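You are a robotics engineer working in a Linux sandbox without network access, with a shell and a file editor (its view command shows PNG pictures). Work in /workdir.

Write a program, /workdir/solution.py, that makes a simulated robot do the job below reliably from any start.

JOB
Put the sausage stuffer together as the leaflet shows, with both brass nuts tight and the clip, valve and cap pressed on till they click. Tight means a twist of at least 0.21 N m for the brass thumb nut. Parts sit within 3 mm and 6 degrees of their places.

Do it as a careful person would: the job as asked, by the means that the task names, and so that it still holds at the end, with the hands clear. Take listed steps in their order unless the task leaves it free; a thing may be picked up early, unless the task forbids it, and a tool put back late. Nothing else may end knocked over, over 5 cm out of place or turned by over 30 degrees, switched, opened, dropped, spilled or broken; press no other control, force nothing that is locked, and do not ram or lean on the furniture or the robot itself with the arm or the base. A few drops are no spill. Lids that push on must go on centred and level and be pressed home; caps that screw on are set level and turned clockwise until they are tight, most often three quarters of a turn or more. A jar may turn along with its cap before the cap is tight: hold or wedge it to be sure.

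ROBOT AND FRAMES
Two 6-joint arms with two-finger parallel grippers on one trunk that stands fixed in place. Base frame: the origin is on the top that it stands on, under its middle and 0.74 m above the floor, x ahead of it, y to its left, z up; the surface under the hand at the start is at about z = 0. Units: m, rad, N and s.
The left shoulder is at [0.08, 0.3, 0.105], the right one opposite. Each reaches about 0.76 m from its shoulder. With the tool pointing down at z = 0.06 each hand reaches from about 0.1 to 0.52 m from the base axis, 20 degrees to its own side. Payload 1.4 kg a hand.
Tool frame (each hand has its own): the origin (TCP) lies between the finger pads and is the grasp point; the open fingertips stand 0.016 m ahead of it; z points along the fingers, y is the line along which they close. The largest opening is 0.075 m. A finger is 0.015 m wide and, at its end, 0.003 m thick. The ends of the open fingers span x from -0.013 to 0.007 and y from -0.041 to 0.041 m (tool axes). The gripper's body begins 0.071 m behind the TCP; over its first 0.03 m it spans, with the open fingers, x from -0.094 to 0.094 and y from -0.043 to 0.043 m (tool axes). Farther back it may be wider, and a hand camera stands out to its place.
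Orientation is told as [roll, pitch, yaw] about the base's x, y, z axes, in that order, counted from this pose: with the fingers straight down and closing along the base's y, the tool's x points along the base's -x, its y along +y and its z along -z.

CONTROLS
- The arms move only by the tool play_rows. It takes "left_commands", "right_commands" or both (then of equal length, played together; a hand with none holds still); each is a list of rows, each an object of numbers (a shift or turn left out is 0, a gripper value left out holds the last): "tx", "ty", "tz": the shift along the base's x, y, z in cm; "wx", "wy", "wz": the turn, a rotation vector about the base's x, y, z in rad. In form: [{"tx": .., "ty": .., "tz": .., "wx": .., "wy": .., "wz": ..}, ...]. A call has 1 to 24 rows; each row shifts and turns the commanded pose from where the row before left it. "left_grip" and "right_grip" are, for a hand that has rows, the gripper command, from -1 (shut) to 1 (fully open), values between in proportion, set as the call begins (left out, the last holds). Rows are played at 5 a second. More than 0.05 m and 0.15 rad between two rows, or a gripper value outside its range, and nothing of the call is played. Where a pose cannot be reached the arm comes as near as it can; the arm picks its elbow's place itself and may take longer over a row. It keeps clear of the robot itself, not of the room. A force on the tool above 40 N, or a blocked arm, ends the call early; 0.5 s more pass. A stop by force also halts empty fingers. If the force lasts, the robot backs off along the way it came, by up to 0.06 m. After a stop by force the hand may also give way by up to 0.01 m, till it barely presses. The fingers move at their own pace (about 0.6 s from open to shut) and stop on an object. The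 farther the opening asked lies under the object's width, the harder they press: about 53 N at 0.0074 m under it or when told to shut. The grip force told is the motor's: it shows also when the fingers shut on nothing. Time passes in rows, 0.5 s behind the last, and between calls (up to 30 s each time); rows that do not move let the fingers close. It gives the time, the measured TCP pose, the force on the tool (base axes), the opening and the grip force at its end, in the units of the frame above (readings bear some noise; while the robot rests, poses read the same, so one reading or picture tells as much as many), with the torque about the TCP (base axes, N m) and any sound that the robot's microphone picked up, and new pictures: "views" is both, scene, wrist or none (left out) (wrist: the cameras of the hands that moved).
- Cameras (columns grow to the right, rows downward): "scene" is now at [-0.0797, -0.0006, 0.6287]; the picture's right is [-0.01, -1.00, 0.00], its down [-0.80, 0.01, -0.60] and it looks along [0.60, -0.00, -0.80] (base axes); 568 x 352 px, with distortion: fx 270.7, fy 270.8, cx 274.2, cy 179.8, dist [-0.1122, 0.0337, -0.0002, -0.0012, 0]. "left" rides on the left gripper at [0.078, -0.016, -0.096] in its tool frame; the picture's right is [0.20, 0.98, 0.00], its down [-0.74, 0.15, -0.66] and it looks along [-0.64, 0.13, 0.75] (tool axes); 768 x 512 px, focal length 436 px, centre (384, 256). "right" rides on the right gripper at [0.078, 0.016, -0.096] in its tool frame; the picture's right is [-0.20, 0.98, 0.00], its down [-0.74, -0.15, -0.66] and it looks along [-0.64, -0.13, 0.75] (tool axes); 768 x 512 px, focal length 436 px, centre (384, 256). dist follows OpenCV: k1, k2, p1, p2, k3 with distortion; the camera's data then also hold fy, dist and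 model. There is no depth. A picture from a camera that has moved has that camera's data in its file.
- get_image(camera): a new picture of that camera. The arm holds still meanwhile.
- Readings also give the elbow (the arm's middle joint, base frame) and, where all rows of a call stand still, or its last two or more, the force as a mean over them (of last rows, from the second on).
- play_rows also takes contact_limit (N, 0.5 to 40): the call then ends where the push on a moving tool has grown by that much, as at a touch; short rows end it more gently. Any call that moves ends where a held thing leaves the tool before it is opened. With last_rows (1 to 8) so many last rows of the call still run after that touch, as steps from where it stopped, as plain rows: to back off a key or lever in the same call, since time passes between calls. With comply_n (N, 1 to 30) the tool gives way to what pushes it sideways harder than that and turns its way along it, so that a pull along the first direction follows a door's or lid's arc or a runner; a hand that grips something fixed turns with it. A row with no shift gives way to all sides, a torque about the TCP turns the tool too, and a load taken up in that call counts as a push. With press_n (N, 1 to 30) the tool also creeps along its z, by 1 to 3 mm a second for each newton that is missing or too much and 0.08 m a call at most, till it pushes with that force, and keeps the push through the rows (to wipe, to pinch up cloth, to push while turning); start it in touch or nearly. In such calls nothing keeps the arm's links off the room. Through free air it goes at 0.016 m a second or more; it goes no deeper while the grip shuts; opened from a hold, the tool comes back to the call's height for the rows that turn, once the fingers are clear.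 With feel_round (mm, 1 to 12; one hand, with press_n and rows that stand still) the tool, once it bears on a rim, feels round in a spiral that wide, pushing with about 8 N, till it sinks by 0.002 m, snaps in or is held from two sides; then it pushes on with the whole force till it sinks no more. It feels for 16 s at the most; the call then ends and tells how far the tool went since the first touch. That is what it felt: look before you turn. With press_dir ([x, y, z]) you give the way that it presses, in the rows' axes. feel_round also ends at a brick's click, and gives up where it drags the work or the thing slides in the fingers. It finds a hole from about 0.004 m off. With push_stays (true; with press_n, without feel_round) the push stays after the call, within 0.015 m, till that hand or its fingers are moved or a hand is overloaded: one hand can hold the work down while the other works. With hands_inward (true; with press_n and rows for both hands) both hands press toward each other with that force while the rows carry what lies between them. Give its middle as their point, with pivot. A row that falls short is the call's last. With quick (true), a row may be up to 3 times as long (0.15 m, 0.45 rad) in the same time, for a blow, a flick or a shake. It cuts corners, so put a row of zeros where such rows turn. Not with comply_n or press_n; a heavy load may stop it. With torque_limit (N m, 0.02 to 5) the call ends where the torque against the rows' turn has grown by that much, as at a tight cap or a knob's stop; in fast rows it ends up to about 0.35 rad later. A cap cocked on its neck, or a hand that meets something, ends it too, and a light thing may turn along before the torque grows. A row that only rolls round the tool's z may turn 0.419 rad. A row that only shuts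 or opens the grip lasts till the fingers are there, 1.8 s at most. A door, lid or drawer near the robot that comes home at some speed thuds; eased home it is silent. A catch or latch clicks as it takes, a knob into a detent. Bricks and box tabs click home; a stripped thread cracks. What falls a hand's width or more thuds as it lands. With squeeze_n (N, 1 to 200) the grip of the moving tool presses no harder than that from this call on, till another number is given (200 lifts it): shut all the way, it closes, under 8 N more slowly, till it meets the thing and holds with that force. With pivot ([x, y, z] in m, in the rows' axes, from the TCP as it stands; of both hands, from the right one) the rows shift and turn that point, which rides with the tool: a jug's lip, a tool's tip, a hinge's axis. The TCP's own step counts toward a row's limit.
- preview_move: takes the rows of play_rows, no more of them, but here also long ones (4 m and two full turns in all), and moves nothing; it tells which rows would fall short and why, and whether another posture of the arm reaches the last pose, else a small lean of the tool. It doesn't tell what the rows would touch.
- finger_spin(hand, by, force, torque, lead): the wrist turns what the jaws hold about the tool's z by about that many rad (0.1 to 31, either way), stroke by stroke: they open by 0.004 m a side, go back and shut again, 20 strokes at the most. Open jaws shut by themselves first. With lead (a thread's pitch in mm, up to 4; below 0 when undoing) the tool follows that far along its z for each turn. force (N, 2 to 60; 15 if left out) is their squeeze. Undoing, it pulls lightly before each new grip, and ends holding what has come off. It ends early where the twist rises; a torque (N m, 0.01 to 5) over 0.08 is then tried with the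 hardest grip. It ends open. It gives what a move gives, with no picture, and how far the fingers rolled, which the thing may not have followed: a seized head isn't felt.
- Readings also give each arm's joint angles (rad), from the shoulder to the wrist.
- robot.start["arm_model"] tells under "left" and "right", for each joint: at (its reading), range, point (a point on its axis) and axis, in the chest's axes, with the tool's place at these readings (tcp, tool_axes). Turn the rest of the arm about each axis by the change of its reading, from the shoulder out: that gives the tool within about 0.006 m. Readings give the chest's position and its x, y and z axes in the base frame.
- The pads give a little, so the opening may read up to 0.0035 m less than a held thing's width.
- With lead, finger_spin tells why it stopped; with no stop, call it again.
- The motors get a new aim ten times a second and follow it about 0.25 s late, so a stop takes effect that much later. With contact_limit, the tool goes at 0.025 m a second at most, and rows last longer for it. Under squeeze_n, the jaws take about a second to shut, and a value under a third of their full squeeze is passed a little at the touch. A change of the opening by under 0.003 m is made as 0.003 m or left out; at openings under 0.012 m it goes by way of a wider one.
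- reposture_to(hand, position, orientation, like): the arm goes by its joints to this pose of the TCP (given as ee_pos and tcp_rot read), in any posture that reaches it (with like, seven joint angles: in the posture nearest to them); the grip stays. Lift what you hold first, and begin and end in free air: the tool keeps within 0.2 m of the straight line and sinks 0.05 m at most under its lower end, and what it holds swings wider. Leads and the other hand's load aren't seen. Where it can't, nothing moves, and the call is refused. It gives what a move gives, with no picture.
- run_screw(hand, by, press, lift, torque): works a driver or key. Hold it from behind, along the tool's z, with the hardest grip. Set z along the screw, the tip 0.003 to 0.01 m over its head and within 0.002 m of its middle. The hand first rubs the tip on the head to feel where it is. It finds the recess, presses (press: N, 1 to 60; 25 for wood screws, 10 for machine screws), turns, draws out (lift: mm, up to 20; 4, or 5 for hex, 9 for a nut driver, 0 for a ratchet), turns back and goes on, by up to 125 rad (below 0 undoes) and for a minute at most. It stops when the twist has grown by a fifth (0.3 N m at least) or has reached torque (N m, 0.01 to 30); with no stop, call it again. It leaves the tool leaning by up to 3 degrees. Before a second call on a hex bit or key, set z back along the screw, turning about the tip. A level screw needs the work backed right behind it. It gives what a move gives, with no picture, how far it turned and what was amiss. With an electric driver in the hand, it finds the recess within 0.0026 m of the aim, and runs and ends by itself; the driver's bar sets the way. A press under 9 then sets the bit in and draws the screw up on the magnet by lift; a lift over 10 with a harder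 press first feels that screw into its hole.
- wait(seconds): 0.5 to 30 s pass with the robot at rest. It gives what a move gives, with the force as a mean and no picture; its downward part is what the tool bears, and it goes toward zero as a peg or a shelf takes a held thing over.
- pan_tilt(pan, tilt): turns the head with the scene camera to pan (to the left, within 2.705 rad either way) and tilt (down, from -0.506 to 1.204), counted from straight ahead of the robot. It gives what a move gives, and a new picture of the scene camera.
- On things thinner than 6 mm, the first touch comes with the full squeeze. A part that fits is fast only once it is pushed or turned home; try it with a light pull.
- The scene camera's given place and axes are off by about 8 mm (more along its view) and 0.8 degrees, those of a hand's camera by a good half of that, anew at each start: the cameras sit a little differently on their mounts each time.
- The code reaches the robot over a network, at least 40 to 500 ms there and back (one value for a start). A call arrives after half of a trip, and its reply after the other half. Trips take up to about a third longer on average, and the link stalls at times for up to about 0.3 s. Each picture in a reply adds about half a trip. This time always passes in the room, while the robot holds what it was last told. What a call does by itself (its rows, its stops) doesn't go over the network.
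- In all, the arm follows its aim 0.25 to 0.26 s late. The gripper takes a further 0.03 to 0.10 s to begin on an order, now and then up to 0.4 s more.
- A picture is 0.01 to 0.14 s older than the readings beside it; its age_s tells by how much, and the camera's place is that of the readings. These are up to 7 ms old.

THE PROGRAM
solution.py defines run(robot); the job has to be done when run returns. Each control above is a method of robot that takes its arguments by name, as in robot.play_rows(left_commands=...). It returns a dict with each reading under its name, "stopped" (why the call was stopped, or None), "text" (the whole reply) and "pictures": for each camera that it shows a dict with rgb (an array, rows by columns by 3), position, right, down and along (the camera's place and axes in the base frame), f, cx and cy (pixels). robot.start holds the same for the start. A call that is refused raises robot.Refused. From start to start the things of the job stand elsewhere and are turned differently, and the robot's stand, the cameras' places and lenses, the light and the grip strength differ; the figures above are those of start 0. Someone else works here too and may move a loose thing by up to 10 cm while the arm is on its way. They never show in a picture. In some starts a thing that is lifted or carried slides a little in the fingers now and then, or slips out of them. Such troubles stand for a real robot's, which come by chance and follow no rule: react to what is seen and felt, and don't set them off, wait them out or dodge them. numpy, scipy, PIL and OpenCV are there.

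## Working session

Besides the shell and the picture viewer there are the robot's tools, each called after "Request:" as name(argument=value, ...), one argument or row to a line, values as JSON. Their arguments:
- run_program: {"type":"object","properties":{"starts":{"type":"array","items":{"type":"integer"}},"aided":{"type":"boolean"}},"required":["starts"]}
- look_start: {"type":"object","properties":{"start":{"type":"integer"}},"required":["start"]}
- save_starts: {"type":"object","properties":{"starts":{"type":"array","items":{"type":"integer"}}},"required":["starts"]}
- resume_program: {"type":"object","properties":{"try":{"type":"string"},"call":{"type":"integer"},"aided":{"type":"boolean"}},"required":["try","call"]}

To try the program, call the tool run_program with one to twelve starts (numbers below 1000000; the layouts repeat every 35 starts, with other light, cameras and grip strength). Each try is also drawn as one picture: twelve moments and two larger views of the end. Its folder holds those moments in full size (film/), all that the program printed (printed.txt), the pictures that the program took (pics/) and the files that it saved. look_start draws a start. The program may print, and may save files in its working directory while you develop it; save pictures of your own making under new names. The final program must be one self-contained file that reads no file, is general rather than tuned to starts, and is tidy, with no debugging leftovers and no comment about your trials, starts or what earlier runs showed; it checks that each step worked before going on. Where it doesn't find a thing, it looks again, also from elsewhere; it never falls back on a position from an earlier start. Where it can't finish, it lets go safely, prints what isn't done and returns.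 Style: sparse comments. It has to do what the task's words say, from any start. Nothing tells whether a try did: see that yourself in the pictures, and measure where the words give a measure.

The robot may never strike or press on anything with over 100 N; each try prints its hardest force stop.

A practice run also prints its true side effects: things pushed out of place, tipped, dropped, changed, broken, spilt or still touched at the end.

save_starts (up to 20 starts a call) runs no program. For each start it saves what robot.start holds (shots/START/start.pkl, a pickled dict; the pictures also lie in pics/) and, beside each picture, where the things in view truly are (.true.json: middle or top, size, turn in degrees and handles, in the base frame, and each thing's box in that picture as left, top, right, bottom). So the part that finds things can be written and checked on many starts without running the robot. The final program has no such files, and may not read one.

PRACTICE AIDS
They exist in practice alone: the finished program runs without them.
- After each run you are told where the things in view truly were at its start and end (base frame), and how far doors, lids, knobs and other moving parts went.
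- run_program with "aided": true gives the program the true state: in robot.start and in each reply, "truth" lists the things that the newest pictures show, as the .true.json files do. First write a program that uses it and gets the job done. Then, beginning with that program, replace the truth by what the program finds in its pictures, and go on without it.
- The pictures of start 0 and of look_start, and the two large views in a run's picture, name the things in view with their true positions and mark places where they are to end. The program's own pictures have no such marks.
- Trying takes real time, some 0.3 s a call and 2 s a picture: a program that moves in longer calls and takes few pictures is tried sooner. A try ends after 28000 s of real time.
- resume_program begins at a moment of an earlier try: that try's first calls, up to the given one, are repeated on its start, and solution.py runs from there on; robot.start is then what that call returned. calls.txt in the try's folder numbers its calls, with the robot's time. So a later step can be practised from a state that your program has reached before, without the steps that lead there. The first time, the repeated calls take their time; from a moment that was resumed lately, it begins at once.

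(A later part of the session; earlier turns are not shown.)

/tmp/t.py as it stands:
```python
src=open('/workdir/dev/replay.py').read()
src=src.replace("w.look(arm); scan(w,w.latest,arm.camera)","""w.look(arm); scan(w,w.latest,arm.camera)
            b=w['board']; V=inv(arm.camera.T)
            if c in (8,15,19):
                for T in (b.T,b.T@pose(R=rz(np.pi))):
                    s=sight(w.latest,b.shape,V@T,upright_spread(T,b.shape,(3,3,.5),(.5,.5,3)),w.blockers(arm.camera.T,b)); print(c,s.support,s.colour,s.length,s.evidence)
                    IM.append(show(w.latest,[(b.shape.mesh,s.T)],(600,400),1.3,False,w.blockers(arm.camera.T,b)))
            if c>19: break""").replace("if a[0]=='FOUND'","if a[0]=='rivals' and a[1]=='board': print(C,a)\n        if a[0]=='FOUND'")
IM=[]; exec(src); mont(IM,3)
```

```bash
cd /workdir; cat src/j_plan.py src/e_filter.py
```

```text
# ---------------------------------------------------------------- planning paths, views and grasps

CRUISING_GAP, LEAST_GAP = 0.014, 0.0012
APPROACH, NEAR = 0.075, 0.028
NARROW, RELEASE = 0.007, 0.003
STOPOVER, DEAD_END = 2.5, 25
PAD_CORNERS = np.array([(-9, -14), (7, 15.5)])
HAND_CORNERS = np.array([(-0.008, 0.016, 1), (0.007, 0.016, 1), (-0.066, -0.059, 1), (-0.098, -0.067, 1),
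                         (0.092, -0.086, 1)])

Hold = collections.namedtuple('Hold', 'arm tool site turn')
Move = collections.namedtuple('Move', 'body hold stopover')


def backed(T, distance):
    return T @ pose(-distance * EZ)


def detours(arm, ends, count, rng):
    """Joint angles scattered about the straight way between two postures, mostly above it."""
    between = ends[0] + np.clip(rng.uniform(-0.4, 1.4, (count, 1)), 0, 1) * (ends[1] - ends[0])
    scale = rng.uniform(0.05, 1, (count, 1))
    moved = shifted(forward(arm.side, between), scale * rng.normal((0, 0, 0.1), (0.11, 0.11, 0.06), (count, 3)))
    bent = between + scale * (rng.normal(0, 0.2, (count, 6)) / JOINT_WEIGHT ** 0.6 + (0, -0.3, -0.15, 0, 0, 0))
    return np.r_[inverse(arm.side, moved), bent]


def plan_path(world, arm, goal):
    """Tool poses along straight joint moves that keep clear of everything; a lazy roadmap finds the corners."""
    load = apply(arm.held.local, arm.held.shape.cloud) if arm.held else None
    ends = np.array([arm.angles, inverse(arm.side, goal)])
    within_limits(ends[1])

    def margins(tools):
        return np.c_[world.clearance(arm, tools, arm.width, load), world.altitude(tools, arm.width, load)]

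    def between(a, b, step):
        return forward(arm.side, np.linspace(a, b, int(abs((b - a) * JOINT_WEIGHT).max() / step) + 2)[1:])

    def free(tools):
        leeway = end_margins - 1.5 * MM + 0.2 * norm(tools[:, None, :3, 3] - end_poses[:, :3, 3])[..., None]
        good = (margins(tools) >= np.minimum(leeway.min(1), (CRUISING_GAP, world.floor))).all(1)
        if arm.held and arm.held.kind == 'barrel':
            good &= (tools @ arm.held.local)[:, 2, 2] > np.cos(28 * DEG)
        return good

    end_poses, rng = forward(arm.side, ends), np.random.default_rng(0)
    end_margins, nodes, checked = margins(end_poses), ends, {}
    exits = [exit for d in (0.025, 0.05, 0.09, 0.14) for exit in (shifted(end_poses, d * EZ), backed(end_poses, d))]
    for count in (0, 20, 60, 150, 300):
        extra = detours(arm, ends, count, rng) if count else inverse(arm.side, np.concatenate(exits))
        extra = extra[arm.calibration.room(extra) > 0.04]
        for batch in np.array_split(extra, len(extra) // 50 + 1):
            nodes = np.r_[nodes, batch[free(forward(arm.side, batch))]] if len(batch) else nodes
        lengths = norm((nodes[:, None] - nodes) * JOINT_WEIGHT) + 0.05
        for (i, j), passable in checked.items():
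            lengths[i, j] = lengths[j, i] = lengths[i, j] * passable
        for _ in range(40 + count):
            before = csgraph.dijkstra(lengths ** (1.5 if count > 20 else 1), indices=1, return_predecessors=True)[1]
            route = [0]
            while before[route[-1]] >= 0:
                route.append(before[route[-1]])
            if len(route) == 1:
                break
            for i, j in zip(route, route[1:]):
                if (i, j) not in checked:
                    checked[i, j] = free(between(nodes[i], nodes[j], 0.02)).all()
                if not checked[i, j]:
                    lengths[i, j] = lengths[j, i] = 0
                    break
            else:
                legs = [between(nodes[i], nodes[j], 0.035 if arm.held else 0.05) for i, j in zip(route, route[1:])]
                return [T for leg in legs for T in (*leg, leg[-1])][:-1]
    raise Trouble('there is no free path')


def reach_cost(arm, tools, lenience=0):
    """A cost for being near a joint's limit at any of the poses along the last but two axis."""
    room = arm.calibration.room(inverse(arm.side, tools)).min(-1)
    return np.where(room > 0.045 - 0.035 * lenience, np.maximum(1 - room / 0.25, 0) ** 2 * 2.5, np.inf)


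def gap_cost(gap, lenience=0):
    return np.where(gap > LEAST_GAP - 2 * MM * lenience, np.maximum(1 - gap / (6 * MM), 0) ** 2 * 4, np.inf)


def clutter_cost(world, tools, opening):
    return np.clip(-world.altitude(tools, opening) / 0.003, 0, 8)


def mishap_cost(world, tools):
    """A cost for tool poses like those at which something went wrong before."""
    cost = np.zeros(len(tools))
    for T in world.mishaps:
        apart = norm(tools[:, :3, 3] - T[:3, 3]) / 0.03, norm((tools[:, :3, :3] - T[:3, :3]).reshape(-1, 9)) / 0.6
        cost += 2 * np.exp(-apart[0] ** 2 - apart[1] ** 2)
    return cost


def plan_view(world, arm, marks, distance, unlike=(), subject=None, others=None, berth=0.04):
    """A tool pose whose camera shows the marks, from a direction unlike the given ones."""
    middle = marks.mean(0)
    heading = np.arctan2(*(middle - shoulder(arm.side))[1::-1])
    grid = np.array(list(itertools.product(
        np.arange(-100, 101, 25), np.arange(-20, 81, 16), (-35, 0, 35), (-0.35, 0, 0.35), (1, 1.25, 1.5))))
    R = rz(heading) @ rx(grid[:, 2] * DEG) @ ry(-grid[:, 1] * DEG) @ rz(grid[:, 0] * DEG) @ TOOL_DOWN
    rays = unit(np.c_[grid[:, 3], np.full(len(grid), -0.27), np.ones(len(grid))]) @ arm.camera.local[:3, :3].T
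    sights = np.einsum('nij,nj->ni', R, rays)
    tools = pose(middle - sights * distance * grid[:, 4:] - R @ arm.camera.local[:3, 3], R)
    cost = reach_cost(arm, tools[:, None]) + 0.3 * norm((inverse(arm.side, tools) - arm.angles) * JOINT_WEIGHT)
    cost += 1.5 * (grid[:, 4] - 1) + abs(grid[:, 3]) + 2 * (sights[:, 2] + 0.72) ** 2
    for direction in unlike:
        cost += 2.5 * (sights @ unit(direction)) ** 2
    order = np.argsort(cost)[:np.isfinite(cost).sum()]
    best, best_cost = None, np.inf
    for batch in np.split(order, range(60, len(order), 60)):
        if not len(batch) or cost[batch[0]] > best_cost:
            break
        batch = batch[world.altitude(tools[batch], arm.width) > world.floor + 0.01]
        for k in batch[world.clearance(arm, tools[batch], arm.width, others=others, berth=berth) > 0.018]:
            if cost[k] < best_cost:
                camera = tools[k] @ arm.camera.local
                blockers = world.blockers(camera, subject)
                blockers[world.arms.index(arm)] = hand_mesh(arm.gap_mm), inv(arm.camera.local)
                p = apply(inv(camera), marks)
                lost = hidden(p, blockers, 4 * MM) | (abs(p[:, :2]) > p[:, 2:] * (0.82, 0.54)).any(1)
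                if lost.mean() < 0.8 and cost[k] + 5 * lost.mean() < best_cost:
                    best, best_cost = tools[k], cost[k] + 5 * lost.mean()
    return best


class Grasps:
    """All the tool poses, in a part's frame, that pinch it at one of its sites."""

    def __init__(self, shape):
        poses, details, sites = [], [], []
        leans, offsets = np.arange(-170, 181, 10), list(itertools.product((-5, -1, 3), (5, 9, 12, 14.5, 17)))
        if shape.mesh.radius < 0.013:
            offsets = list(itertools.product(np.arange(-7, 6, 1.5), np.arange(9, 18, 1.5)))
        for site, flip, lean in itertools.product(shape.sites, (1, -1)[:1 + (len(shape.alike) == 1)],
                                                  leans[abs(leans) <= shape.lean]):
            y = flip * np.asarray(site.axis)
            z = rot(y * lean * DEG) @ -EZ
            x = np.cross(y, z)
            face = np.array([u * site.half_length * np.cross(y, EZ) + v * site.half_height * EZ
                             for u in np.linspace(-1, 1, 9) for v in np.linspace(-1, 1, 9)]) @ np.c_[x, z]
            for offset in offsets:
                depth = np.minimum(face + offset - PAD_CORNERS[0], PAD_CORNERS[1] - face - offset).min(1)
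                touch = face[depth > 1.5]
                if len(touch) and np.ptp(touch, axis=0).max() > 3:
                    weak = np.maximum(1 - norm(np.ptp(touch, axis=0)) / 14, 0) + np.maximum(1 - depth.max() / 6, 0)
                    cost = site.cost + 2 * weak ** 2 + (lean / 50) ** 2 + 0.02 * norm(np.subtract(offset, (-1, 6)))
                    poses.append(pose((site.centre - np.c_[x, z] @ offset) * MM, np.c_[x, y, z]))
                    details.append((site.width * MM, cost))
                    sites.append(site)
        poses, details = np.array(poses), np.array(details)
        keep = np.ones(len(poses), bool)
        for width, distance in itertools.product(set(details[:, 0]), (0, 0.012, 0.03)):
            for k in np.array_split(np.flatnonzero(keep & (details[:, 0] == width)), len(poses) // 200 + 1):
                balls = placed_balls(backed(poses[k], distance), hand_balls(round(self.opening(width) / MM)))
                keep[k] = (shape.distance(balls[..., :3]) - balls[..., 3]).min(1) > 2 * MM
        self.poses, self.widths, self.costs = poses[keep], *details[keep].T
        self.sites = list(itertools.compress(sites, keep))

    @staticmethod
    def opening(width):
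        return min(width + 0.014, FULL_OPENING)


@functools.lru_cache()
def grasps_of(shape):
    return Grasps(shape)


class Holds:
    """What it costs to take or leave a part at some poses with each grasp; collisions are checked on demand."""

    def __init__(self, world, arm, body, parts, rise, picking, holds=None, widths=None, ignore=()):
        grasps = grasps_of(body.shape)
        self.world, self.arm, self.parts, self.rise, self.picking = world, arm, parts, rise, picking
        self.holds, self.widths = (grasps.poses, grasps.widths) if holds is None else (holds, widths)
        self.lenience = holds is not None
        self.backs, self.ignore = (0.012, 0.035, APPROACH) if picking else (0.012, 0.04), (body, *ignore)
        upward = np.einsum('pi,hij->phj', parts[:, 2, :3], self.holds[:, :3]) + parts[:, None, 2, 3:] * (0, 0, 0, 1)
        lowest = (upward[..., [0, 2, 3]] @ HAND_CORNERS.T).min(-1) - abs(upward[..., 1]) * (self.widths / 2 + 0.008)
        self.cost, self.checked = np.full(lowest.shape, np.inf), np.zeros(lowest.shape, bool)
        rows, columns = np.nonzero((upward[..., 2] < -0.15) & (lowest > LEAST_GAP - 3 * MM * self.lenience))
        tools = parts[rows] @ self.holds[columns]
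        stations = np.stack([tools, shifted(tools, rise), backed(tools, self.backs[-1])], 1)
        self.cost[rows, columns] = (reach_cost(arm, stations, self.lenience) + 0.5 * (1 + upward[rows, columns, 2])
                                    + mishap_cost(world, tools))

    def gaps(self, tools, width, opening):
        stations = [(backed(tools, d), opening) for d in (0, *self.backs)]
        stations += [(shifted(tools, t * self.rise), width) for t in (0.5, 1)]
        gap, parked = np.full(len(tools), FAR), [forward(-self.arm.side, PARKED)]
        for poses, jaws in stations:
            left = gap > -2 * MM * self.lenience
            if left.any():
                gap[left] = np.minimum(gap[left], self.world.clearance(
                    self.arm, poses[left], jaws, ignore=self.ignore, others=parked, taper=12 if self.picking else 30))
        return gap

    def confirm(self, rows, columns):
        fresh = ~self.checked[rows, columns]
        for width in set(self.widths[columns[fresh]]):
            k = fresh & (self.widths[columns] == width)
            tools = self.parts[rows[k]] @ self.holds[columns[k]]
            if self.picking:
                cost = gap_cost(self.gaps(tools, width, Grasps.opening(width)))
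                tight = cost > 1.5
                cost[tight] = np.minimum(cost[tight], 1.5 + gap_cost(self.gaps(tools[tight], width, width + NARROW)))
            else:
                cost = gap_cost(self.gaps(tools, width, width + RELEASE) + 0.7 * MM, self.lenience)
            self.cost[rows[k], columns[k]] += cost + clutter_cost(self.world, tools, width)
        self.checked[rows, columns] = True


def cheapest(base, *ends):
    """The grasp that costs least at all ends together: its cost, its index and the pose to use at each end."""
    while True:
        total = base + sum(end.cost.min(0) for end in ends)
        order = np.argsort(total)[:min(24, np.isfinite(total).sum())]
        if not len(order):
            return np.inf, None, None
        rows = [end.cost[:, order].argmin(0) for end in ends]
        if all(end.checked[r[0], order[0]] for end, r in zip(ends, rows)):
            return total[order[0]], order[0], [r[0] for r in rows]
        for end, r in zip(ends, rows):
            end.confirm(r, order)


def free_spots(world, body):
    """Places on the table, within easy reach, that leave room round a part."""
    spots = np.array(list(itertools.product(np.arange(0.14, 0.47, 0.02), np.arange(-0.38, 0.39, 0.02), [0.01])))
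    room = np.min([norm(spots[:, :2] - shoulder(side)[:2]) - 0.11 for side in (1, -1)], 0)
    room = np.minimum(room, ground_value(ndimage.distance_transform_edt(world.relief == 0) * GROUND_CELL, spots) - 0.02)
    for other in world.bodies:
        if other.known and other is not body:
            room = np.minimum(room, cKDTree(apply(other.T, other.shape.cloud)[:, :2]).query(spots[:, :2])[0])
    spare, chosen = room - body.shape.mesh.radius, []
    for k in np.argsort(0.1 * abs(spots[:, 0] - 0.3) - np.minimum(spare, 0.05)):
        if spare[k] > 0.018 and all(norm(spots[k] - c) > 0.075 for c in chosen):
            chosen.append(spots[k])
    return np.array(chosen[:12]).reshape(-1, 3) * (1, 1, 0)


def resting_poses(shape, spots, rests, step=30):
    poses = []
    for rest in rests:
        centred = shifted(rest, apply(rest, shape.mesh.centre) * (-1, -1, 0))
        turns = rz(np.arange(0, 1 if shape.round and abs(rest[2, 2]) > 0.9 else 360, step) * DEG)
        poses += [pose(spot, R) @ centred for spot in spots for R in turns]
    return np.array(poses).reshape(-1, 4, 4)


def best_leg(body, starts, ends):
    """The cost of the best way to carry a part from one set of poses to another, and the hold for it."""
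    grasps = grasps_of(body.shape)
    legs = [(*cheapest(grasps.costs, start, end), start) for start, end in zip(starts, ends)]
    cost, grasp, rows, start = min(legs, key=lambda leg: leg[0])
    if grasp is None:
        return np.inf, None
    turn = body.shape.alike[rows[0]]
    return cost, Hold(start.arm, turn @ grasps.poses[grasp], grasps.sites[grasp], turn)


def holds_at(world, body, T, rise, picking, ignore=()):
    return [Holds(world, arm, body, T @ body.shape.alike, rise, picking, ignore=ignore) for arm in world.arms]


def plan_stopover(world, body, picks, seats, limit):
    """The cheapest move to a free place on the table, counting the way on to the seats if any are given."""
    shape, costs = body.shape, grasps_of(body.shape).costs
    stops = resting_poses(shape, free_spots(world, body), shape.rests if shape.round else shape.rests[:1])
    holds = [holds_at(world, body, T, 0.03 * EZ, True) for T in stops]

    def hope(there):
        first, second = (min((costs + a.cost.min(0) + b.cost.min(0)).min() for a, b in zip(there, ends))
                         for ends in (picks, seats or there))
        return STOPOVER + first + min(second, DEAD_END)

    move, hopes = None, np.array([hope(there) for there in holds])
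    for _ in range(25):
        if not len(hopes) or hopes.min() >= limit:
            break
        k = hopes.argmin()
        cost, hold = best_leg(body, picks, holds[k])
        cost += STOPOVER + min(best_leg(body, holds[k], seats or holds[k])[0], DEAD_END)
        if cost < limit:
            limit, move = cost, Move(body, hold, stops[k])
        hopes = np.array([hope(there) if old < limit else old for old, there in zip(hopes, holds)])
        hopes[k] = np.inf
    return move


def plan_move(world, body, seat, rise):
    """The next move toward seating a part: straight there, by way of the table, or clearing away a neighbour."""
    lift = lift_for(world, body)
    picks, seats = holds_at(world, body, body.T, lift, True), holds_at(world, body, seat, rise, False)
    cost, hold = best_leg(body, picks, seats)
    move = Move(body, hold, None) if hold else None
    if best_leg(body, picks, picks)[1]:
        least = best_leg(body, seats, seats)[0]
        if cost > least + STOPOVER:
            move = plan_stopover(world, body, picks, seats, cost) or move
        return move
    loose = [other for other in world.bodies if other.known and other.shape.sites and not other.fitted
             and other is not body]
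    loose.sort(key=lambda other: norm(other.middle - body.middle) - other.shape.mesh.radius)
    for count in (1, 2):
        for others in itertools.combinations(loose[:4], count):
            picks = holds_at(world, body, body.T, lift, True, others)
            if best_leg(body, picks, picks)[1]:
                for other in others:
                    move = move or plan_stopover(world, other, holds_at(world, other, other.T, lift_for(world, other),
                                                                        True), None, np.inf)
            if move:
                return move
    return None


def lift_for(world, body):
    """How far a part has to go straight up to come free of where it is."""
    heights = np.arange(0.02, 0.11, 0.005)
    gaps = np.full(len(heights), FAR)
    cloud = apply(body.T, body.shape.cloud) + heights[:, None, None] * EZ
    for other in world.bodies:
        if other.known and other is not body and other.kind != 'leaflet':
            gaps = np.minimum(gaps, other.shape.distance(apply(inv(other.T), cloud)).min(1))
    return (heights[np.argmax(gaps > 6 * MM)] + 0.008) * EZ


# ---------------------------------------------------------------- what is believed about the world

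STATES = 190


class Guess:
    """A pose, with the derivative of its twist by the errors that the filter tracks."""

    def __init__(self, T, J=None):
        self.T, self.J = T, np.zeros((6, STATES)) if J is None else J

    def __matmul__(self, other):
        other = other if isinstance(other, Guess) else Guess(other)
        return Guess(self.T @ other.T, adjoint(inv(other.T)) @ self.J + other.J)

    def inverse(self):
        return Guess(inv(self.T), -adjoint(self.T) @ self.J)


class Filter:
    """One Kalman filter over the arms' calibration and all poses."""

    def __init__(self):
        self.P, self.members, self.used = np.zeros((STATES, STATES)), [], 0

    def enrol(self, member, covariance):
        member.slot = slice(self.used, self.used + len(covariance))
        self.P[member.slot, member.slot] = covariance
        self.members.append(member)
        self.used = member.slot.stop

    def covariance(self, guess):
        return guess.J @ self.P @ guess.J.T

    def remap(self, slot, rows, noise):
        F = np.eye(STATES)
        F[slot] = rows
        self.P = F @ self.P @ F.T
        self.P[slot, slot] += noise

    def absorb(self, guess, information, pull):
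        """Takes in a measurement of a guess's twist, given in information form."""
        cross = self.P @ guess.J.T
        gain = cross @ inv(np.eye(6) + information @ guess.J @ cross)
        self.P -= gain @ information @ cross.T
        self.P = (self.P + self.P.T) / 2
        step = gain @ pull
        for member in self.members:
            member.correct(step[member.slot])

    def tie(self, guess, T, covariance):
        information = inv(covariance)
        self.absorb(guess, information, information @ twist_between(guess.T, T))


class Node:
    """An uncertain pose relative to a parent, or to the base frame."""

    def __init__(self, belief, T, covariance, parent=None):
        self.belief, self.local, self.parent = belief, T, parent
        belief.enrol(self, covariance)

    def correct(self, step):
        self.local = self.local @ nudge(step)

    def guess(self):
        own = Guess(self.local)
        own.J[:, self.slot] = np.eye(6)
        return self.parent.guess() @ own if self.parent else own

    @property
    def T(self):
        return self.parent.T @ self.local if self.parent else self.local

    def loosen(self, covariance):
        self.belief.P[self.slot, self.slot] += covariance

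    def put(self, guess, covariance, parent=None):
        relative = parent.guess().inverse() @ guess if parent else guess
        self.belief.remap(self.slot, relative.J, covariance)
        self.local, self.parent = relative.T, parent

    def rides_on(self, other):
        return self is other or (isinstance(self.parent, Node) and self.parent.rides_on(other)) or self.parent is other


class Calibration:
    """How an arm's true tool pose differs from its readings."""

    OFFSET, PLAY, SAG, BACKLASH, BUILD = slice(0, 6), slice(6, 12), slice(12, 18), slice(18, 24), slice(24, 36)
    PLAY_SIGMA = np.array([0.06, 0.07, 0.09, 0.12, 0.12, 0.15]) * DEG

    def __init__(self, belief, side, q):
        self.belief, self.side, self.q, self.slack, self.cached = belief, side, q, np.zeros(6), None
        self.values = np.r_[np.zeros(12), 0, 0.05, 0.3, 0.15, 0, 0, 0.08, 0.05, 0.03, 0.02, 0.07, 0.08, np.zeros(12)]
        self.values *= DEG
        belief.enrol(self, np.diag(np.r_[
            np.array([0.6, 0.6, 1.5, 2.2, 2.2, 2.2]) * DEG, self.PLAY_SIGMA,
            np.array([0, 0.05, 0.3, 0.25, 0.3, 0, 0.04, 0.04, 0.04, 0.04, 0.04, 0.04]) * DEG,
            np.array([3, 3, 2, 1.5, 1.5, 1.5, 1.5, 1.5]) * MM, np.array([0.3, 0.3, 0.4, 0.4]) * DEG] ** 2))

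    def correct(self, step):
        self.values += step
        self.cached = None

    def slack_at(self, q):
        return np.clip(self.slack + (q - self.q) / (0.1 * DEG), -1, 1)

    def moved_to(self, q):
        self.shake(np.exp(-abs(q - self.q) / 0.3 - norm(q - self.q) / 1.5))
        self.slack, self.q = self.slack_at(q), q

    def shake(self, kept):
        """Forgets part of the joints' play, which changes as they move or take a load."""
        slot = slice(self.slot.start + self.PLAY.start, self.slot.start + self.PLAY.stop)
        kept = np.broadcast_to(kept, 6)
        self.belief.remap(slot, np.eye(STATES)[slot] * kept[:, None], np.diag(self.PLAY_SIGMA ** 2 * (1 - kept ** 2)))
        self.values[self.PLAY] *= kept
        self.cached = None

    def bend(self):
        """Allows for the joints giving way while the tool bears on something."""
        slot = slice(self.slot.start + self.PLAY.start, self.slot.start + self.PLAY.stop)
        self.belief.P[slot, slot] += np.diag((2 * self.PLAY_SIGMA) ** 2)

    def evaluate(self, q):
        x, slack = self.values, self.slack_at(q)
        load = gravity_torques(*chain(self.side, q)[:2])
        points, axes, T = chain(self.side, q + x[self.OFFSET] + x[self.PLAY] + x[self.SAG] * load
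                                - x[self.BACKLASH] * slack)
        shifts = [EX, EY, EZ, *unit(np.diff(points[1:4], axis=0)), *T[:3, :3].T]
        hinges = [*zip(points, axes), (points[0], EX), (points[0], EY), (points[5], T[:3, 0]), (points[5], T[:3, 1])]
        twists = adjoint(inv(T)) @ np.array([np.r_[np.cross(p, a), a] for p, a in hinges]
                                            + [np.r_[d, 0, 0, 0] for d in shifts]).T
        joints, build = twists[:, :6], np.c_[twists[:, 10:], twists[:, 6:10]]
        guess = Guess(T @ nudge(build @ x[self.BUILD]))
        guess.J[:, self.slot] = np.c_[joints, joints, joints * load, -joints * slack, build]
        return guess

    def guess(self):
        self.cached = self.cached or self.evaluate(self.q)
        return self.cached

    @property
    def T(self):
        return self.guess().T

    def reading_for(self, T):
        wanted, q = inverse(self.side, T), self.q
        for _ in range(4):
            q = q + wanted - inverse(self.side, self.evaluate(q).T)
        return q

    def room(self, q):
        """How far true joint angles are from the nearest limit."""
        q = q - self.values[self.OFFSET]
        return np.minimum(q - LOW - STRETCH, HIGH - q).min(-1)
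```

```bash
cd /workdir; cat src/i_find.py; cat dev/hooks.py; cat build.py; cat dev/t.py
```

```text
# ---------------------------------------------------------------- finding things

HOLDERS = dict(rod=(-0.105, 0, 0.0105), valve=(-0.0525, 0, 0.017))
MISTAKABLE = {RED: (RED, MEAT), MEAT: (RED, MEAT, STEEL), WHITE: (WHITE, STEEL), STEEL: (WHITE, STEEL, MEAT),
              WOOD: (WOOD, BRASS), BRASS: (BRASS,), BLUE: (BLUE,), BLACK: (BLACK, HOLE)}
# The least edge support, colour match and clear surroundings on which a body counts as found
CREDIBLE = dict(frame=(0.52, 0.5, 0.5), leaflet=(0.56, 0.5, 0), board=(0.53, 0.45, 0.7), barrel=(0.5, 0.2, 0.7),
                yoke=(0.68, 0.2, 0.7), piston=(0.62, 0.5, 0.65), crank=(0.55, 0.3, 0.65), pan=(0.54, 0.45, 0.7),
                horn=(0.62, 0.45, 0.7), clip=(0.63, 0.25, 0.8), rod=(0.54, 0.2, 0.85), cap=(0.7, 0.35, 0.75),
                nut=(0.52, 0.5, 0.7), valve=(0.55, 0.5, 0.7))
CLOSE, EDGE = 0.42, 0.72
Candidate = collections.namedtuple('Candidate', 'T shift turn seen')


def grown(mask, steps):
    return ndimage.distance_transform_edt(~mask) <= steps if mask.any() else mask


class Finder:
    """Looks for bodies in one picture, wherever and however they may lie, and charts the table."""

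    def __init__(self, world, picture, camera):
        self.world, self.picture, self.camera, self.outlines = world, picture, camera, {}
        self.view, self.eye = inv(camera.T), camera.T[:3, 3]
        self.robot = picture.valid[::2, ::2] == 0
        for arm in world.arms:
            balls = [link_balls(arm.side, arm.angles), [(*(shoulder(arm.side) - z * EZ), 0.055) for z in (0, 0.06)]]
            if camera is not arm.camera:
                balls.append(placed_balls(arm.T, hand_balls(arm.gap_mm)[-6:]))
            balls = np.concatenate(balls)
            self.robot |= picture.discs(apply(self.view, balls[:, :3]), balls[:, 3])
            self.robot |= grown(picture.silhouette(hand_mesh(arm.gap_mm), self.view @ arm.T), 2)
        self.innocent = np.maximum(picture.materials[TABLE], self.explained())

    def outline(self, body, colours=None):
        if (body, colours) not in self.outlines:
            self.outlines[body, colours] = self.picture.silhouette(body.shape.mesh, self.view @ body.T, colours)
        return self.outlines[body, colours]

    def explained(self, but=()):
        return np.any([self.robot] + [self.outline(body) for body in self.world.known if body.kind not in but], 0)

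    def on_plane(self, pixel, height):
        ray = self.picture.rays(pixel) @ self.view[:3, :3]
        return self.eye + ray * (height - self.eye[2]) / min(ray[2], -0.05)

    def on_ray(self, T, point, pixel):
        """A pose moved over the table until one of its points shows at a pixel."""
        return shifted(T, self.on_plane(pixel, apply(T, point)[2]) - apply(T, point))

    def blobs(self, body):
        """Middles and radii, in pixels, of the unexplained patches that have a body's colour and about its size."""
        picture, mesh, key = self.picture, body.shape.mesh, body.shape.key
        if body.kind == 'leaflet':
            spots = self.world['frame'].middle * EY + [(0.6, y, mesh.centre[2]) for y in (-0.12, 0.12)]
            return [(pixel, 130) for pixel in picture.project(apply(self.view, spots)) if picture.contains(pixel)]
        mask = (picture.materials[key] > 0.4) & ~self.robot
        for other in self.world.known:
            earlier = KINDS.index(other.kind) <= KINDS.index(body.kind)
            if (other.fitted or earlier) and (body.kind, other.kind) != ('barrel', 'leaflet'):
                mask &= ~grown(self.outline(other, (PAPER, *MISTAKABLE[key])), 1.5)
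        mask = cv2.morphologyEx(mask.astype(np.uint8), cv2.MORPH_CLOSE, np.ones((3, 3)))
        _, _, stats, middles = cv2.connectedComponentsWithStats(mask)
        found, level = [], apply(body.shape.rests[0], body.shape.key_point)[2]
        for pixels, middle in zip(4 * stats[1:, cv2.CC_STAT_AREA], 2 * middles[1:] + 0.5):
            spot = self.on_plane(middle, level)
            distance = norm(spot - self.eye)
            misfit = abs(np.log(pixels * (distance / picture.f) ** 2 / (mesh.area[mesh.colours == key].sum() / 4)))
            if misfit > 2 or not 0.04 < spot[0] < 0.8 or abs(spot[1]) > 0.75:
                continue
            ring = apply(self.view, spot + (mesh.radius + 0.012) * ALL_ROUND[:, 0])
            apart = self.innocent[picture.half_size_index(ring)].mean()
            if apart > 0.6 and misfit < 1.2:
                body.glimpses.append((spot * (1, 1, 0), apart ** 2 * np.exp(-misfit ** 2)))
            if apart > 0.4 and distance < CLOSE + 1.5 * mesh.radius + (self.camera is self.world.head):
                found.append((misfit - 2 * apart, middle, np.sqrt(pixels / np.pi)))
        return [blob[1:] for blob in sorted(found, key=lambda blob: blob[0])[:4]]

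    def ways_to_lie(self, body, spot):
        """A body's possible poses near a spot, and how sure their level (mm) and their tilt (degrees) are."""
        flat = resting_poses(body.shape, np.zeros((1, 3)), body.shape.rests, 15)
        if body.kind == 'leaflet':
            return flat[flat[:, 0, 1] > 0.85], 4, 2
        for base in (self.world['board'], self.world['frame']):
            if base.known and body.shape.mesh.radius < 0.05:
                if base.shape.distance(apply(inv(base.T), [(*spot[:2], 0.01)]))[0] < body.shape.mesh.radius + 0.006:
                    leaning = [pose(0.004 * EZ, rot(25 * DEG * R[0])) @ flat[0] for R in ALL_ROUND[::3]]
                    return np.r_[flat, shifted(flat, 0.011 * EZ), leaning], 3.5, 8
        return flat, 0.4, 0.4

    def riders(self, body, T):
        return [(other.shape.mesh, self.view @ T @ inv(body.T) @ other.T) for other in self.world.riders(body)]

    def blockers(self, body, T):
        return self.world.blockers(self.camera.T, body, *self.world.riders(body)) + self.riders(body, T)

    def slide(self, body, T, reach):
        """The best match of a pose that is moved over the table by some pixels and turned a little, and that pose."""
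        template = Template(self.picture, body.shape, self.view @ T, self.blockers(body, T))
        if not template.usable:
            return 0, T
        middle = template.points.mean(0)
        poses = [turned(T, angle * DEG * EZ, apply(T, middle)) for angle in (0, -5, 5)]
        scores = np.array([template.scores(self.picture, self.view @ P, reach) for P in poses])
        k, y, x = np.unravel_index(scores.argmax(), scores.shape)
        pixel = self.picture.project(apply(self.view @ T, middle)) + 2 * np.array([x - reach, y - reach])
        return scores.max(), self.on_ray(poses[k], middle, pixel)

    def fit(self, body, T, level, tilt):
        shift, turn = (6, 6, level), (tilt, tilt, 8)
        guess = self.camera.guess().inverse() @ Guess(T)
        covariance = self.world.belief.covariance(guess) + upright_spread(T, body.shape, shift, turn)
        seen = Sighting(self.picture, body.shape, guess.T, covariance, self.blockers(body, T), guess.T, 10)
        return Candidate(T, shift, turn, seen)

    def candidates(self, body, pixel, radius):
        """Fits of the ways to lie that match a patch of colour about as well as the best one."""
        shape, reach = body.shape, int(min(0.4 * radius + 4, PAD - 5))
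        ways, level, tilt = self.ways_to_lie(body, self.on_plane(pixel, 0.015))
        matches = [self.slide(body, self.on_ray(T, shape.key_point, pixel), reach) for T in ways]
        least = max(max(score for score, _ in matches) - 0.1, 0.35)
        return [self.fit(body, self.slide(body, T, 4)[1], level, tilt) for score, T in matches if score > least]

    def credible(self, body, seen, leniency):
        """Whether a fit is good, mostly in view, and surrounded by bare table or by what is known."""
        picture, T = self.picture, self.camera.T @ seen.T
        inside = np.any([picture.silhouette(*item) for item in [(body.shape.mesh, seen.T), *self.riders(body, T)]], 0)
        band = grown(inside, 2 + 3 * picture.coarseness) & ~grown(inside, 1)
        apart = self.innocent[band].mean()
        shown = seen.length / Edges(picture, body.shape.mesh, seen.T, self.riders(body, T), True).length.sum()
        note('candidate', body, seen, shown, apart, self)
        least = np.r_[CREDIBLE[body.kind], 0.65 if body.shape.sites else 0.5] * (1 - 0.25 * leniency)
        least[0] += (0.05 * sum(norm(apply(T, body.shape.mesh.centre) - ghost) < 0.02 for ghost in body.ghosts)
                     + 0.12 * (body.kind == 'rod' and T[2, 2] < 0.5) - 0.1 * (self.camera is self.world.head))
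        return (np.array([seen.support, seen.colour, apart, shown]) > least).all() and seen.surprise < 20

    def identify(self, body, leniency):
        blobs = self.blobs(body)
        if self.camera is self.world.head and KINDS.index(body.kind) >= KINDS.index('piston'):
            return
        groups = [self.candidates(body, *blob) for blob in blobs]
        if body.kind in HOLDERS and self.world['board'].known:
            groups.append([self.fit(body, self.world['board'].T @ pose(HOLDERS[body.kind]), 0.5, 2)])
        if body.step and body.step.tried and body.step.parent.known:
            groups.append([self.fit(body, shifted(body.step.seat, t * body.step.entry * body.step.out), 4, 3)
                           for t in (0, 0.5, 1)])
        groups = [sorted((c for c in group if c.seen.length), key=lambda c: -c.seen.evidence) for group in groups]
        groups = [group for group in groups if group and self.credible(body, group[0].seen, leniency)]
        if groups:
            self.adopt(body, *max(groups, key=lambda group: group[0].seen.merit))

    def adopt(self, body, best, *others):
        world = self.world
        body.set_down(best.T, np.multiply(best.shift, (3, 3, 1)), best.turn)
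        world.belief.absorb(self.camera.guess().inverse() @ body.guess(), best.seen.information, best.seen.pull)
        self.view, self.eye, self.outlines = inv(self.camera.T), self.camera.T[:3, 3], {}
        self.innocent = np.maximum(self.innocent, self.outline(body))
        pixel = self.picture.project(apply(self.view @ body.T, body.shape.key_point))
        body.rivals = [(0, inv(body.T) @ self.on_ray(other.T, body.shape.key_point, pixel)) for other in others]
        body.sights = [] if self.camera is world.head else [unit(body.middle - self.eye)]
        world.reconsider(self.picture, self.camera, body)
        note('FOUND', body.kind, body.middle / MM, best.seen, len(body.rivals))
        for other in world.known:
            if KINDS.index(other.kind) > KINDS.index(body.kind) and not other.fitted and body.shape.sites:
                if body.shape.distance(apply(inv(body.T) @ other.T, other.shape.cloud)).mean() < 4 * MM:
                    other.lose()
        near = norm(GROUND - body.middle * (1, 1, 0)) - body.shape.mesh.radius
        world.clutter[near < 0.03] = np.minimum(world.clutter[near < 0.03], 1)

    def review(self, body):
        """Tries all ways to lie once more against a body that is well in view."""
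        picture, mesh, T = self.picture, body.shape.mesh, self.view @ body.T
        shown, whole = (Edges(picture, mesh, T, *rest).length.sum() for rest in ([self.blockers(body, body.T)], [[], True]))
        if shown < 0.55 * whole or norm(body.middle - self.eye) > CLOSE + mesh.radius:
            return
        body.sights.append(unit(body.middle - self.eye))
        if body.kind != 'rod' and body.middle[2] < body.shape.mesh.radius + 0.02:
            others = self.candidates(body, picture.project(apply(T, body.shape.key_point)), 0)
            body.rivals += [(-1.2 * RIVAL_MARGIN, inv(body.T) @ other.T) for other in others]
            if self.world.reconsider(picture, self.camera, body):
                self.world.measure(picture, self.camera, body, True)

    def chart(self):
        """Notes which parts of the table have been seen, and which of them bear something unknown."""
        world, picture = self.world, self.picture
        cells = picture.half_size_index(apply(self.view, GROUND))
        plain = (picture.materials[TABLE] > 0.3) & (picture.cues[:BINS, PAD:-PAD, PAD:-PAD].max(0) < EDGE)
        free, bare = ~grown(self.explained(), 4)[cells], ndimage.uniform_filter(plain * 1.0, 5)[cells] > 0.7
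        close = (norm(GROUND - self.eye) < CLOSE) & ~grown(self.explained(but=('board', 'frame'))[cells], 2)
        world.clutter[free] = np.where(bare, 0, world.clutter + 1)[free]
        world.unseen[~grown(~(free & bare), 2)] *= 0.1
        if self.camera is world.head:
            world.paper[free] = picture.materials[PAPER][cells][free] > 0.4
        else:
            world.unseen[close] *= 0.35
        tall = (ndimage.uniform_filter(world.paper * 1.0, (15, 7)) > 0.6) & (GROUND[..., 0] > 0.53)
        dense = ndimage.binary_opening(ndimage.uniform_filter((world.clutter > 1) * 1.0, 5) > 0.4, np.ones((3, 3)))
        world.relief = np.maximum(grown(tall, 4) * TALL_HEIGHT, grown(dense, 1) * CLUTTER_HEIGHT)


def scan(world, picture, camera, leniency=0, found=()):
    finder = Finder(world, picture, camera)
    for body in world.bodies:
        if not body.known:
            finder.identify(body, leniency)
        elif body in found and (body.doubtful or body.kind == 'board' and not world['rod'].known):
            finder.review(body)
    finder.chart()


# ================================================================ dev hooks
import pickle, resource, time, traceback, base64, zlib, io
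np.set_printoptions(linewidth=220, suppress=True, precision=2)
DEV = dict(calls=0, log=[], looks=[], out=None, time=0, world=None)


def note(*items):
    if DEV.get('held') is not None:
        return DEV['held'].append(items)
    text = []
    if items[0] == 'rivals' and not items[2]:
        return
    if items[0] == 'candidate':
        items = ('      cand', items[1].kind, items[2], 'shown', items[3], 'apart', items[4], apply(items[5].camera.T @ items[2].T, items[1].shape.mesh.centre) / MM)
    for x in items:
        if isinstance(x, np.ndarray) and x.shape == (6,):
            x = '[%.1f %.1f %.1f | %.1f %.1f %.1f]' % (*x[:3] / MM, *x[3:] / DEG)
        elif isinstance(x, (float, np.floating)):
            x = '%.2f' % x
        text.append(str(x))
    if DEV['out']:
        DEV['out'].write('#%d %.0fs %s\n' % (DEV['calls'], DEV['time'], ' '.join(text)))
        DEV['out'].flush()


class Recorder:
    def __init__(self, robot):
        self.robot, self.start, self.Refused = robot, robot.start, robot.Refused
        if CONFIG.get('state'):
            left, right = robot.get_image(camera='left'), robot.get_image(camera='right')
            self.start = dict(robot.start, pictures={**left['pictures'], **right['pictures']})
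        self.keep('start', {}, self.start)

    def keep(self, name, kw, reply):
        slim = dict(reply)
        slim['pictures'] = {k: {a: b for a, b in v.items() if a != 'rgb'} for k, v in reply.get('pictures', {}).items()}
        DEV['log'].append((DEV['calls'], name, kw, slim))
        things = reply.get('truth') or []
        for t in things['things'] if isinstance(things, dict) else things:
            DEV.setdefault('truth', {})[t['name'], t['centre'][0] > 0 and 'nut' in t['name'] and tuple(np.round(t['centre'], 2))] = t
        DEV['time'], DEV['reply'] = reply.get('time_s', DEV['time']), reply

    def __getattr__(self, name):
        def call(**kw):
            reply = getattr(self.robot, name)(**kw)
            DEV['calls'] += 1
            self.keep(name, kw, reply)
            odd = [t for t in reply["text"].splitlines() if not t.startswith(("stops so far", 'left_', 'right_', 'left joi', 'right joi', 'time_s', 'chest', 'head', 'every row', 'stops so far'))]
            if odd and name != 'get_image':
                note('   reply:', re.sub('; the commanded pose now[^/]*', '', ' / '.join(odd))[:300])
            return reply
        return call


def snapshot(world):
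    state = dict(P=world.belief.P, calls=DEV['calls'], relief=world.relief, head=world.head.local, arms=[], bodies=[],
                 grids=(world.unseen.astype(np.float16), world.clutter.astype(np.float16), world.paper), more=[(b.rivals, b.sights[:1] + b.sights[1:][-30:], b.ghosts, b.origin) for b in world.bodies])
    owners = [a.calibration for a in world.arms] + world.bodies
    for a in world.arms:
        state['arms'].append((a.calibration.values, a.calibration.q, a.calibration.slack, a.camera.local, a.aim, a.bias,
                              a.table_tone, a.doubt, world.bodies.index(a.held) if a.held else None,
                              getattr(a, 'grasped', None)))
    for b in world.bodies:
        state['bodies'].append((b.local, owners.index(b.parent) if b.parent else None, b.known, b.fitted))
    return pickle.loads(pickle.dumps(state))


def checkpoint(world, name):
    pickle.dump(snapshot(world), open('state_%04d_%s.pkl' % (DEV['calls'], name.replace(' ', '_')), 'wb'))


_look = World.look
world_relief = lambda w: w.relief


def _logged_look(self, arm, *focus):
    before = snapshot(self)
    found = _look(self, arm, *focus)
    before['P'], before['relief'], before['grids'] = before['P'].astype(np.float32), world_relief(self), None
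    DEV['looks'].append((DEV['calls'], arm.name, [self.bodies.index(b) for b in focus], before,
                         dict(snapshot(self), P=None, grids=None, relief=before['relief']), [a.width for a in self.arms]))
    return found


World.look = _logged_look


def restore(world, state):
    owners = [a.calibration for a in world.arms] + world.bodies
    world.belief.P, world.relief, world.head.local, DEV['calls'] = state['P'], state.get('relief', world.relief), state['head'], state['calls']
    for a, s in zip(world.arms, state['arms']):
        (a.calibration.values, a.calibration.q, a.calibration.slack, a.camera.local, a.aim, a.bias, a.table_tone,
         a.doubt, held, a.grasped) = s
        a.calibration.cached = None
        a.held = None if held is None else world.bodies[held]
    for b, (b.local, parent, b.known, b.fitted) in zip(world.bodies, state['bodies']):
        b.parent = None if parent is None else owners[parent]
    if state.get('grids'):
        world.unseen, world.clutter, world.paper = state['grids'][0].astype(float), state['grids'][1].astype(float), state['grids'][2]
    for b, more in zip(world.bodies, state.get('more', [([], [EX, EY], [], None)] * 20)):
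        b.rivals, b.sights, b.ghosts, b.origin = [list(m) for m in more[:3]] + [more[3]]


_measure = World.measure
Sighting.__str__ = lambda s: 'sup %.2f col %.2f len %d sur %.1f' % (s.support, s.colour, s.length, s.surprise)


def _logged_measure(self, picture, camera, body, in_focus):
    before, DEV['held'] = body.T, []
    try:
        there = _measure(self, picture, camera, body, in_focus)
    finally:
        held, DEV['held'] = DEV['held'], None
    for items in held:
        if items[-1] or not there:
            note(*items[:3], 'LOOSE' if items[3] else '', twist_between(before, body.T) if there else '')
    return there


World.measure = _logged_measure


_do_step, _run, _survey = do_step, run, survey


def do_step(world, step):
    if step.body.fitted:
        return
    checkpoint(world, step.name)
    if step.name == CONFIG.get('stop'):
        raise KeyboardInterrupt
    note('=====', step.name)
    _do_step(world, step)


def survey(world):
    DEV['world'] = world
    if CONFIG.get('state'):
        restore(world, pickle.loads(zlib.decompress(base64.b64decode(CONFIG['state']))))
        DEV['calls'] += 2
    else:
        _survey(world)
        DEV['survey'] = 'survey %.0fs %d views' % (DEV['time'], len(DEV['looks']))
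        report = []
        for b in world.bodies:
            ts = [t for t in DEV.get('truth', {}).values() if TN.get(t['name']) == b.kind]
            if not b.known:
                report.append(b.kind + ':NONE')
            elif ts:
                t = min(ts, key=lambda t: norm(b.middle - t['centre']))
                Ts = truth_poses(t)[1]
                d, a = norm(b.middle - apply(Ts[0], b.shape.mesh.centre)) / MM, min(b.shape.angle_between(b.T, T) for T in Ts) / DEG
                note('found', b.kind, b.middle / MM, d, a, len(b.rivals), not b.doubtful)
                if d > (14 if b.kind != 'leaflet' else 40) or a > (6 if len(Ts) == 1 else 20) or b.doubtful:
                    report.append('%s:%.0fmm/%.0fdeg/r%d' % (b.kind, d, a, len(b.rivals)))
        print(DEV['survey'], *report)
    for step in leaflet_steps(world):
        if step.name in CONFIG.get('skip', ()):
            step.body.fitted = True


def run(robot):
    DEV['out'] = open('log.txt', 'w')
    t0 = time.time()
    try:
        _run(Recorder(robot))
    except KeyboardInterrupt:
        pass
    except Exception:
        note(traceback.format_exc())
        print(traceback.format_exc().splitlines()[-1])
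    print('calls', DEV['calls'], 'robot %.0fs real %.0fs cpu %.0fs' % (DEV['time'], time.time() - t0, time.process_time()),
          'MB', resource.getrusage(0).ru_maxrss >> 10)
    checkpoint(DEV['world'], 'end')
    pickle.dump(DEV['log'], open('log.pkl', 'wb'))
    pickle.dump(DEV['looks'], open('looks.pkl', 'wb'))
#!/usr/bin/env python3
"""build.py final | build.py [truth=1] [stop=NAME] [skip=a,b] [state=FILE] [extra=FILE]"""
import sys,glob,re,base64,zlib
src=''.join(open(f).read() for f in sorted(glob.glob('/workdir/src/*.py')))
if sys.argv[1:]==['final']:
    src=re.sub(r'^ *note\(.*\)\n','',src,flags=re.M)
    assert 'note(' not in src
else:
    cfg=dict(a.split('=',1) for a in sys.argv[1:])
    if 'skip' in cfg: cfg['skip']=cfg['skip'].split(',')
    if 'state' in cfg:
        f,=glob.glob(cfg['state']); print('resume at call',int(re.search(r'state_(\d+)',f).group(1)),f)
        cfg['state']=base64.b64encode(zlib.compress(open(f,'rb').read())).decode()
    t=open('/workdir/dev/truth.py').read(); t=t[:t.index('def show')]
    src+='\n\nCONFIG=%r\n'%cfg+t+open('/workdir/dev/hooks.py').read()
    if 'extra' in cfg: src+=open(cfg['extra']).read()
compile(src,'solution.py','exec'); open('/workdir/solution.py','w').write(src)
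"""t.py RUN : troubles and true end errors of each start of a run"""
exec(open('/workdir/dev/runs.py').read())
SEAT=dict(pan=((0,-115,14),),barrel=((0,0,14),),horn=((0,-46,37.3),),clip=((0,-48.5,46.2),),piston=((0,0,87),),valve=((24.4,0,105),),yoke=((0,0,143.8),),rod=((0,0,99.3),),cap=((0,0,218.3),),crank=((16,-43.9,172),),nut=((-70,0,153.6),(70,0,153.6)))
for d in sorted(glob.glob('/workdir/runs/%03d_start*'%int(sys.argv[1])),key=lambda d:int(d.split('start')[1])):
    out=[]; step=''; last=None
    for l in open(d+'/log.txt'):
        if '=====' in l: step=l.split('=====')[1].strip()
        m=re.search(r'(#\d+) \d+s +(?:TROUBLE (.{0,42})|(LOST \w+)|reply: .*passed its limit (at \d+ N))',l)
        if m:
            t=next(g for g in m.groups()[1:] if g).replace('the ','')
            if t!=last: out.append('%s%s %s'%(step+':' if step else '',m[1],t)); step=''
            last=t
    tr={}
    for c,name,kw,r in pickle.load(open(d+'/log.pkl','rb')):
        for t in r.get('truth') or []:
            if t['name'] in TN: tr[t['name'],'nut' in t['name'] and tuple(np.round(np.array(t['centre'])/0.05))]=t
    err=[]
    if tr:
        F=truth_poses(tr['stuffer frame',False])[1][0]
        for t in tr.values():
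            k=TN[t['name']]
            if k in SEAT:
                sh=shapes()[k]; T=inv(F)@truth_poses(t)[1][0]
                dist=min(norm(apply(T,sh.mesh.centre)-apply(pose(np.array(s)*MM),sh.mesh.centre)) for s in SEAT[k])/MM
                ang=sh.angle_between(T,np.eye(4))/DEG if not t['tilt'] else t['tilt']
                if dist<15 and (dist>2.2 or ang>3): err.append('%s %.1fmm %.0f°%s'%(k,dist,ang,'t'*bool(t['tilt'])))
    print(d.split('start')[1],'|','; '.join(out),'||',', '.join(err))
```

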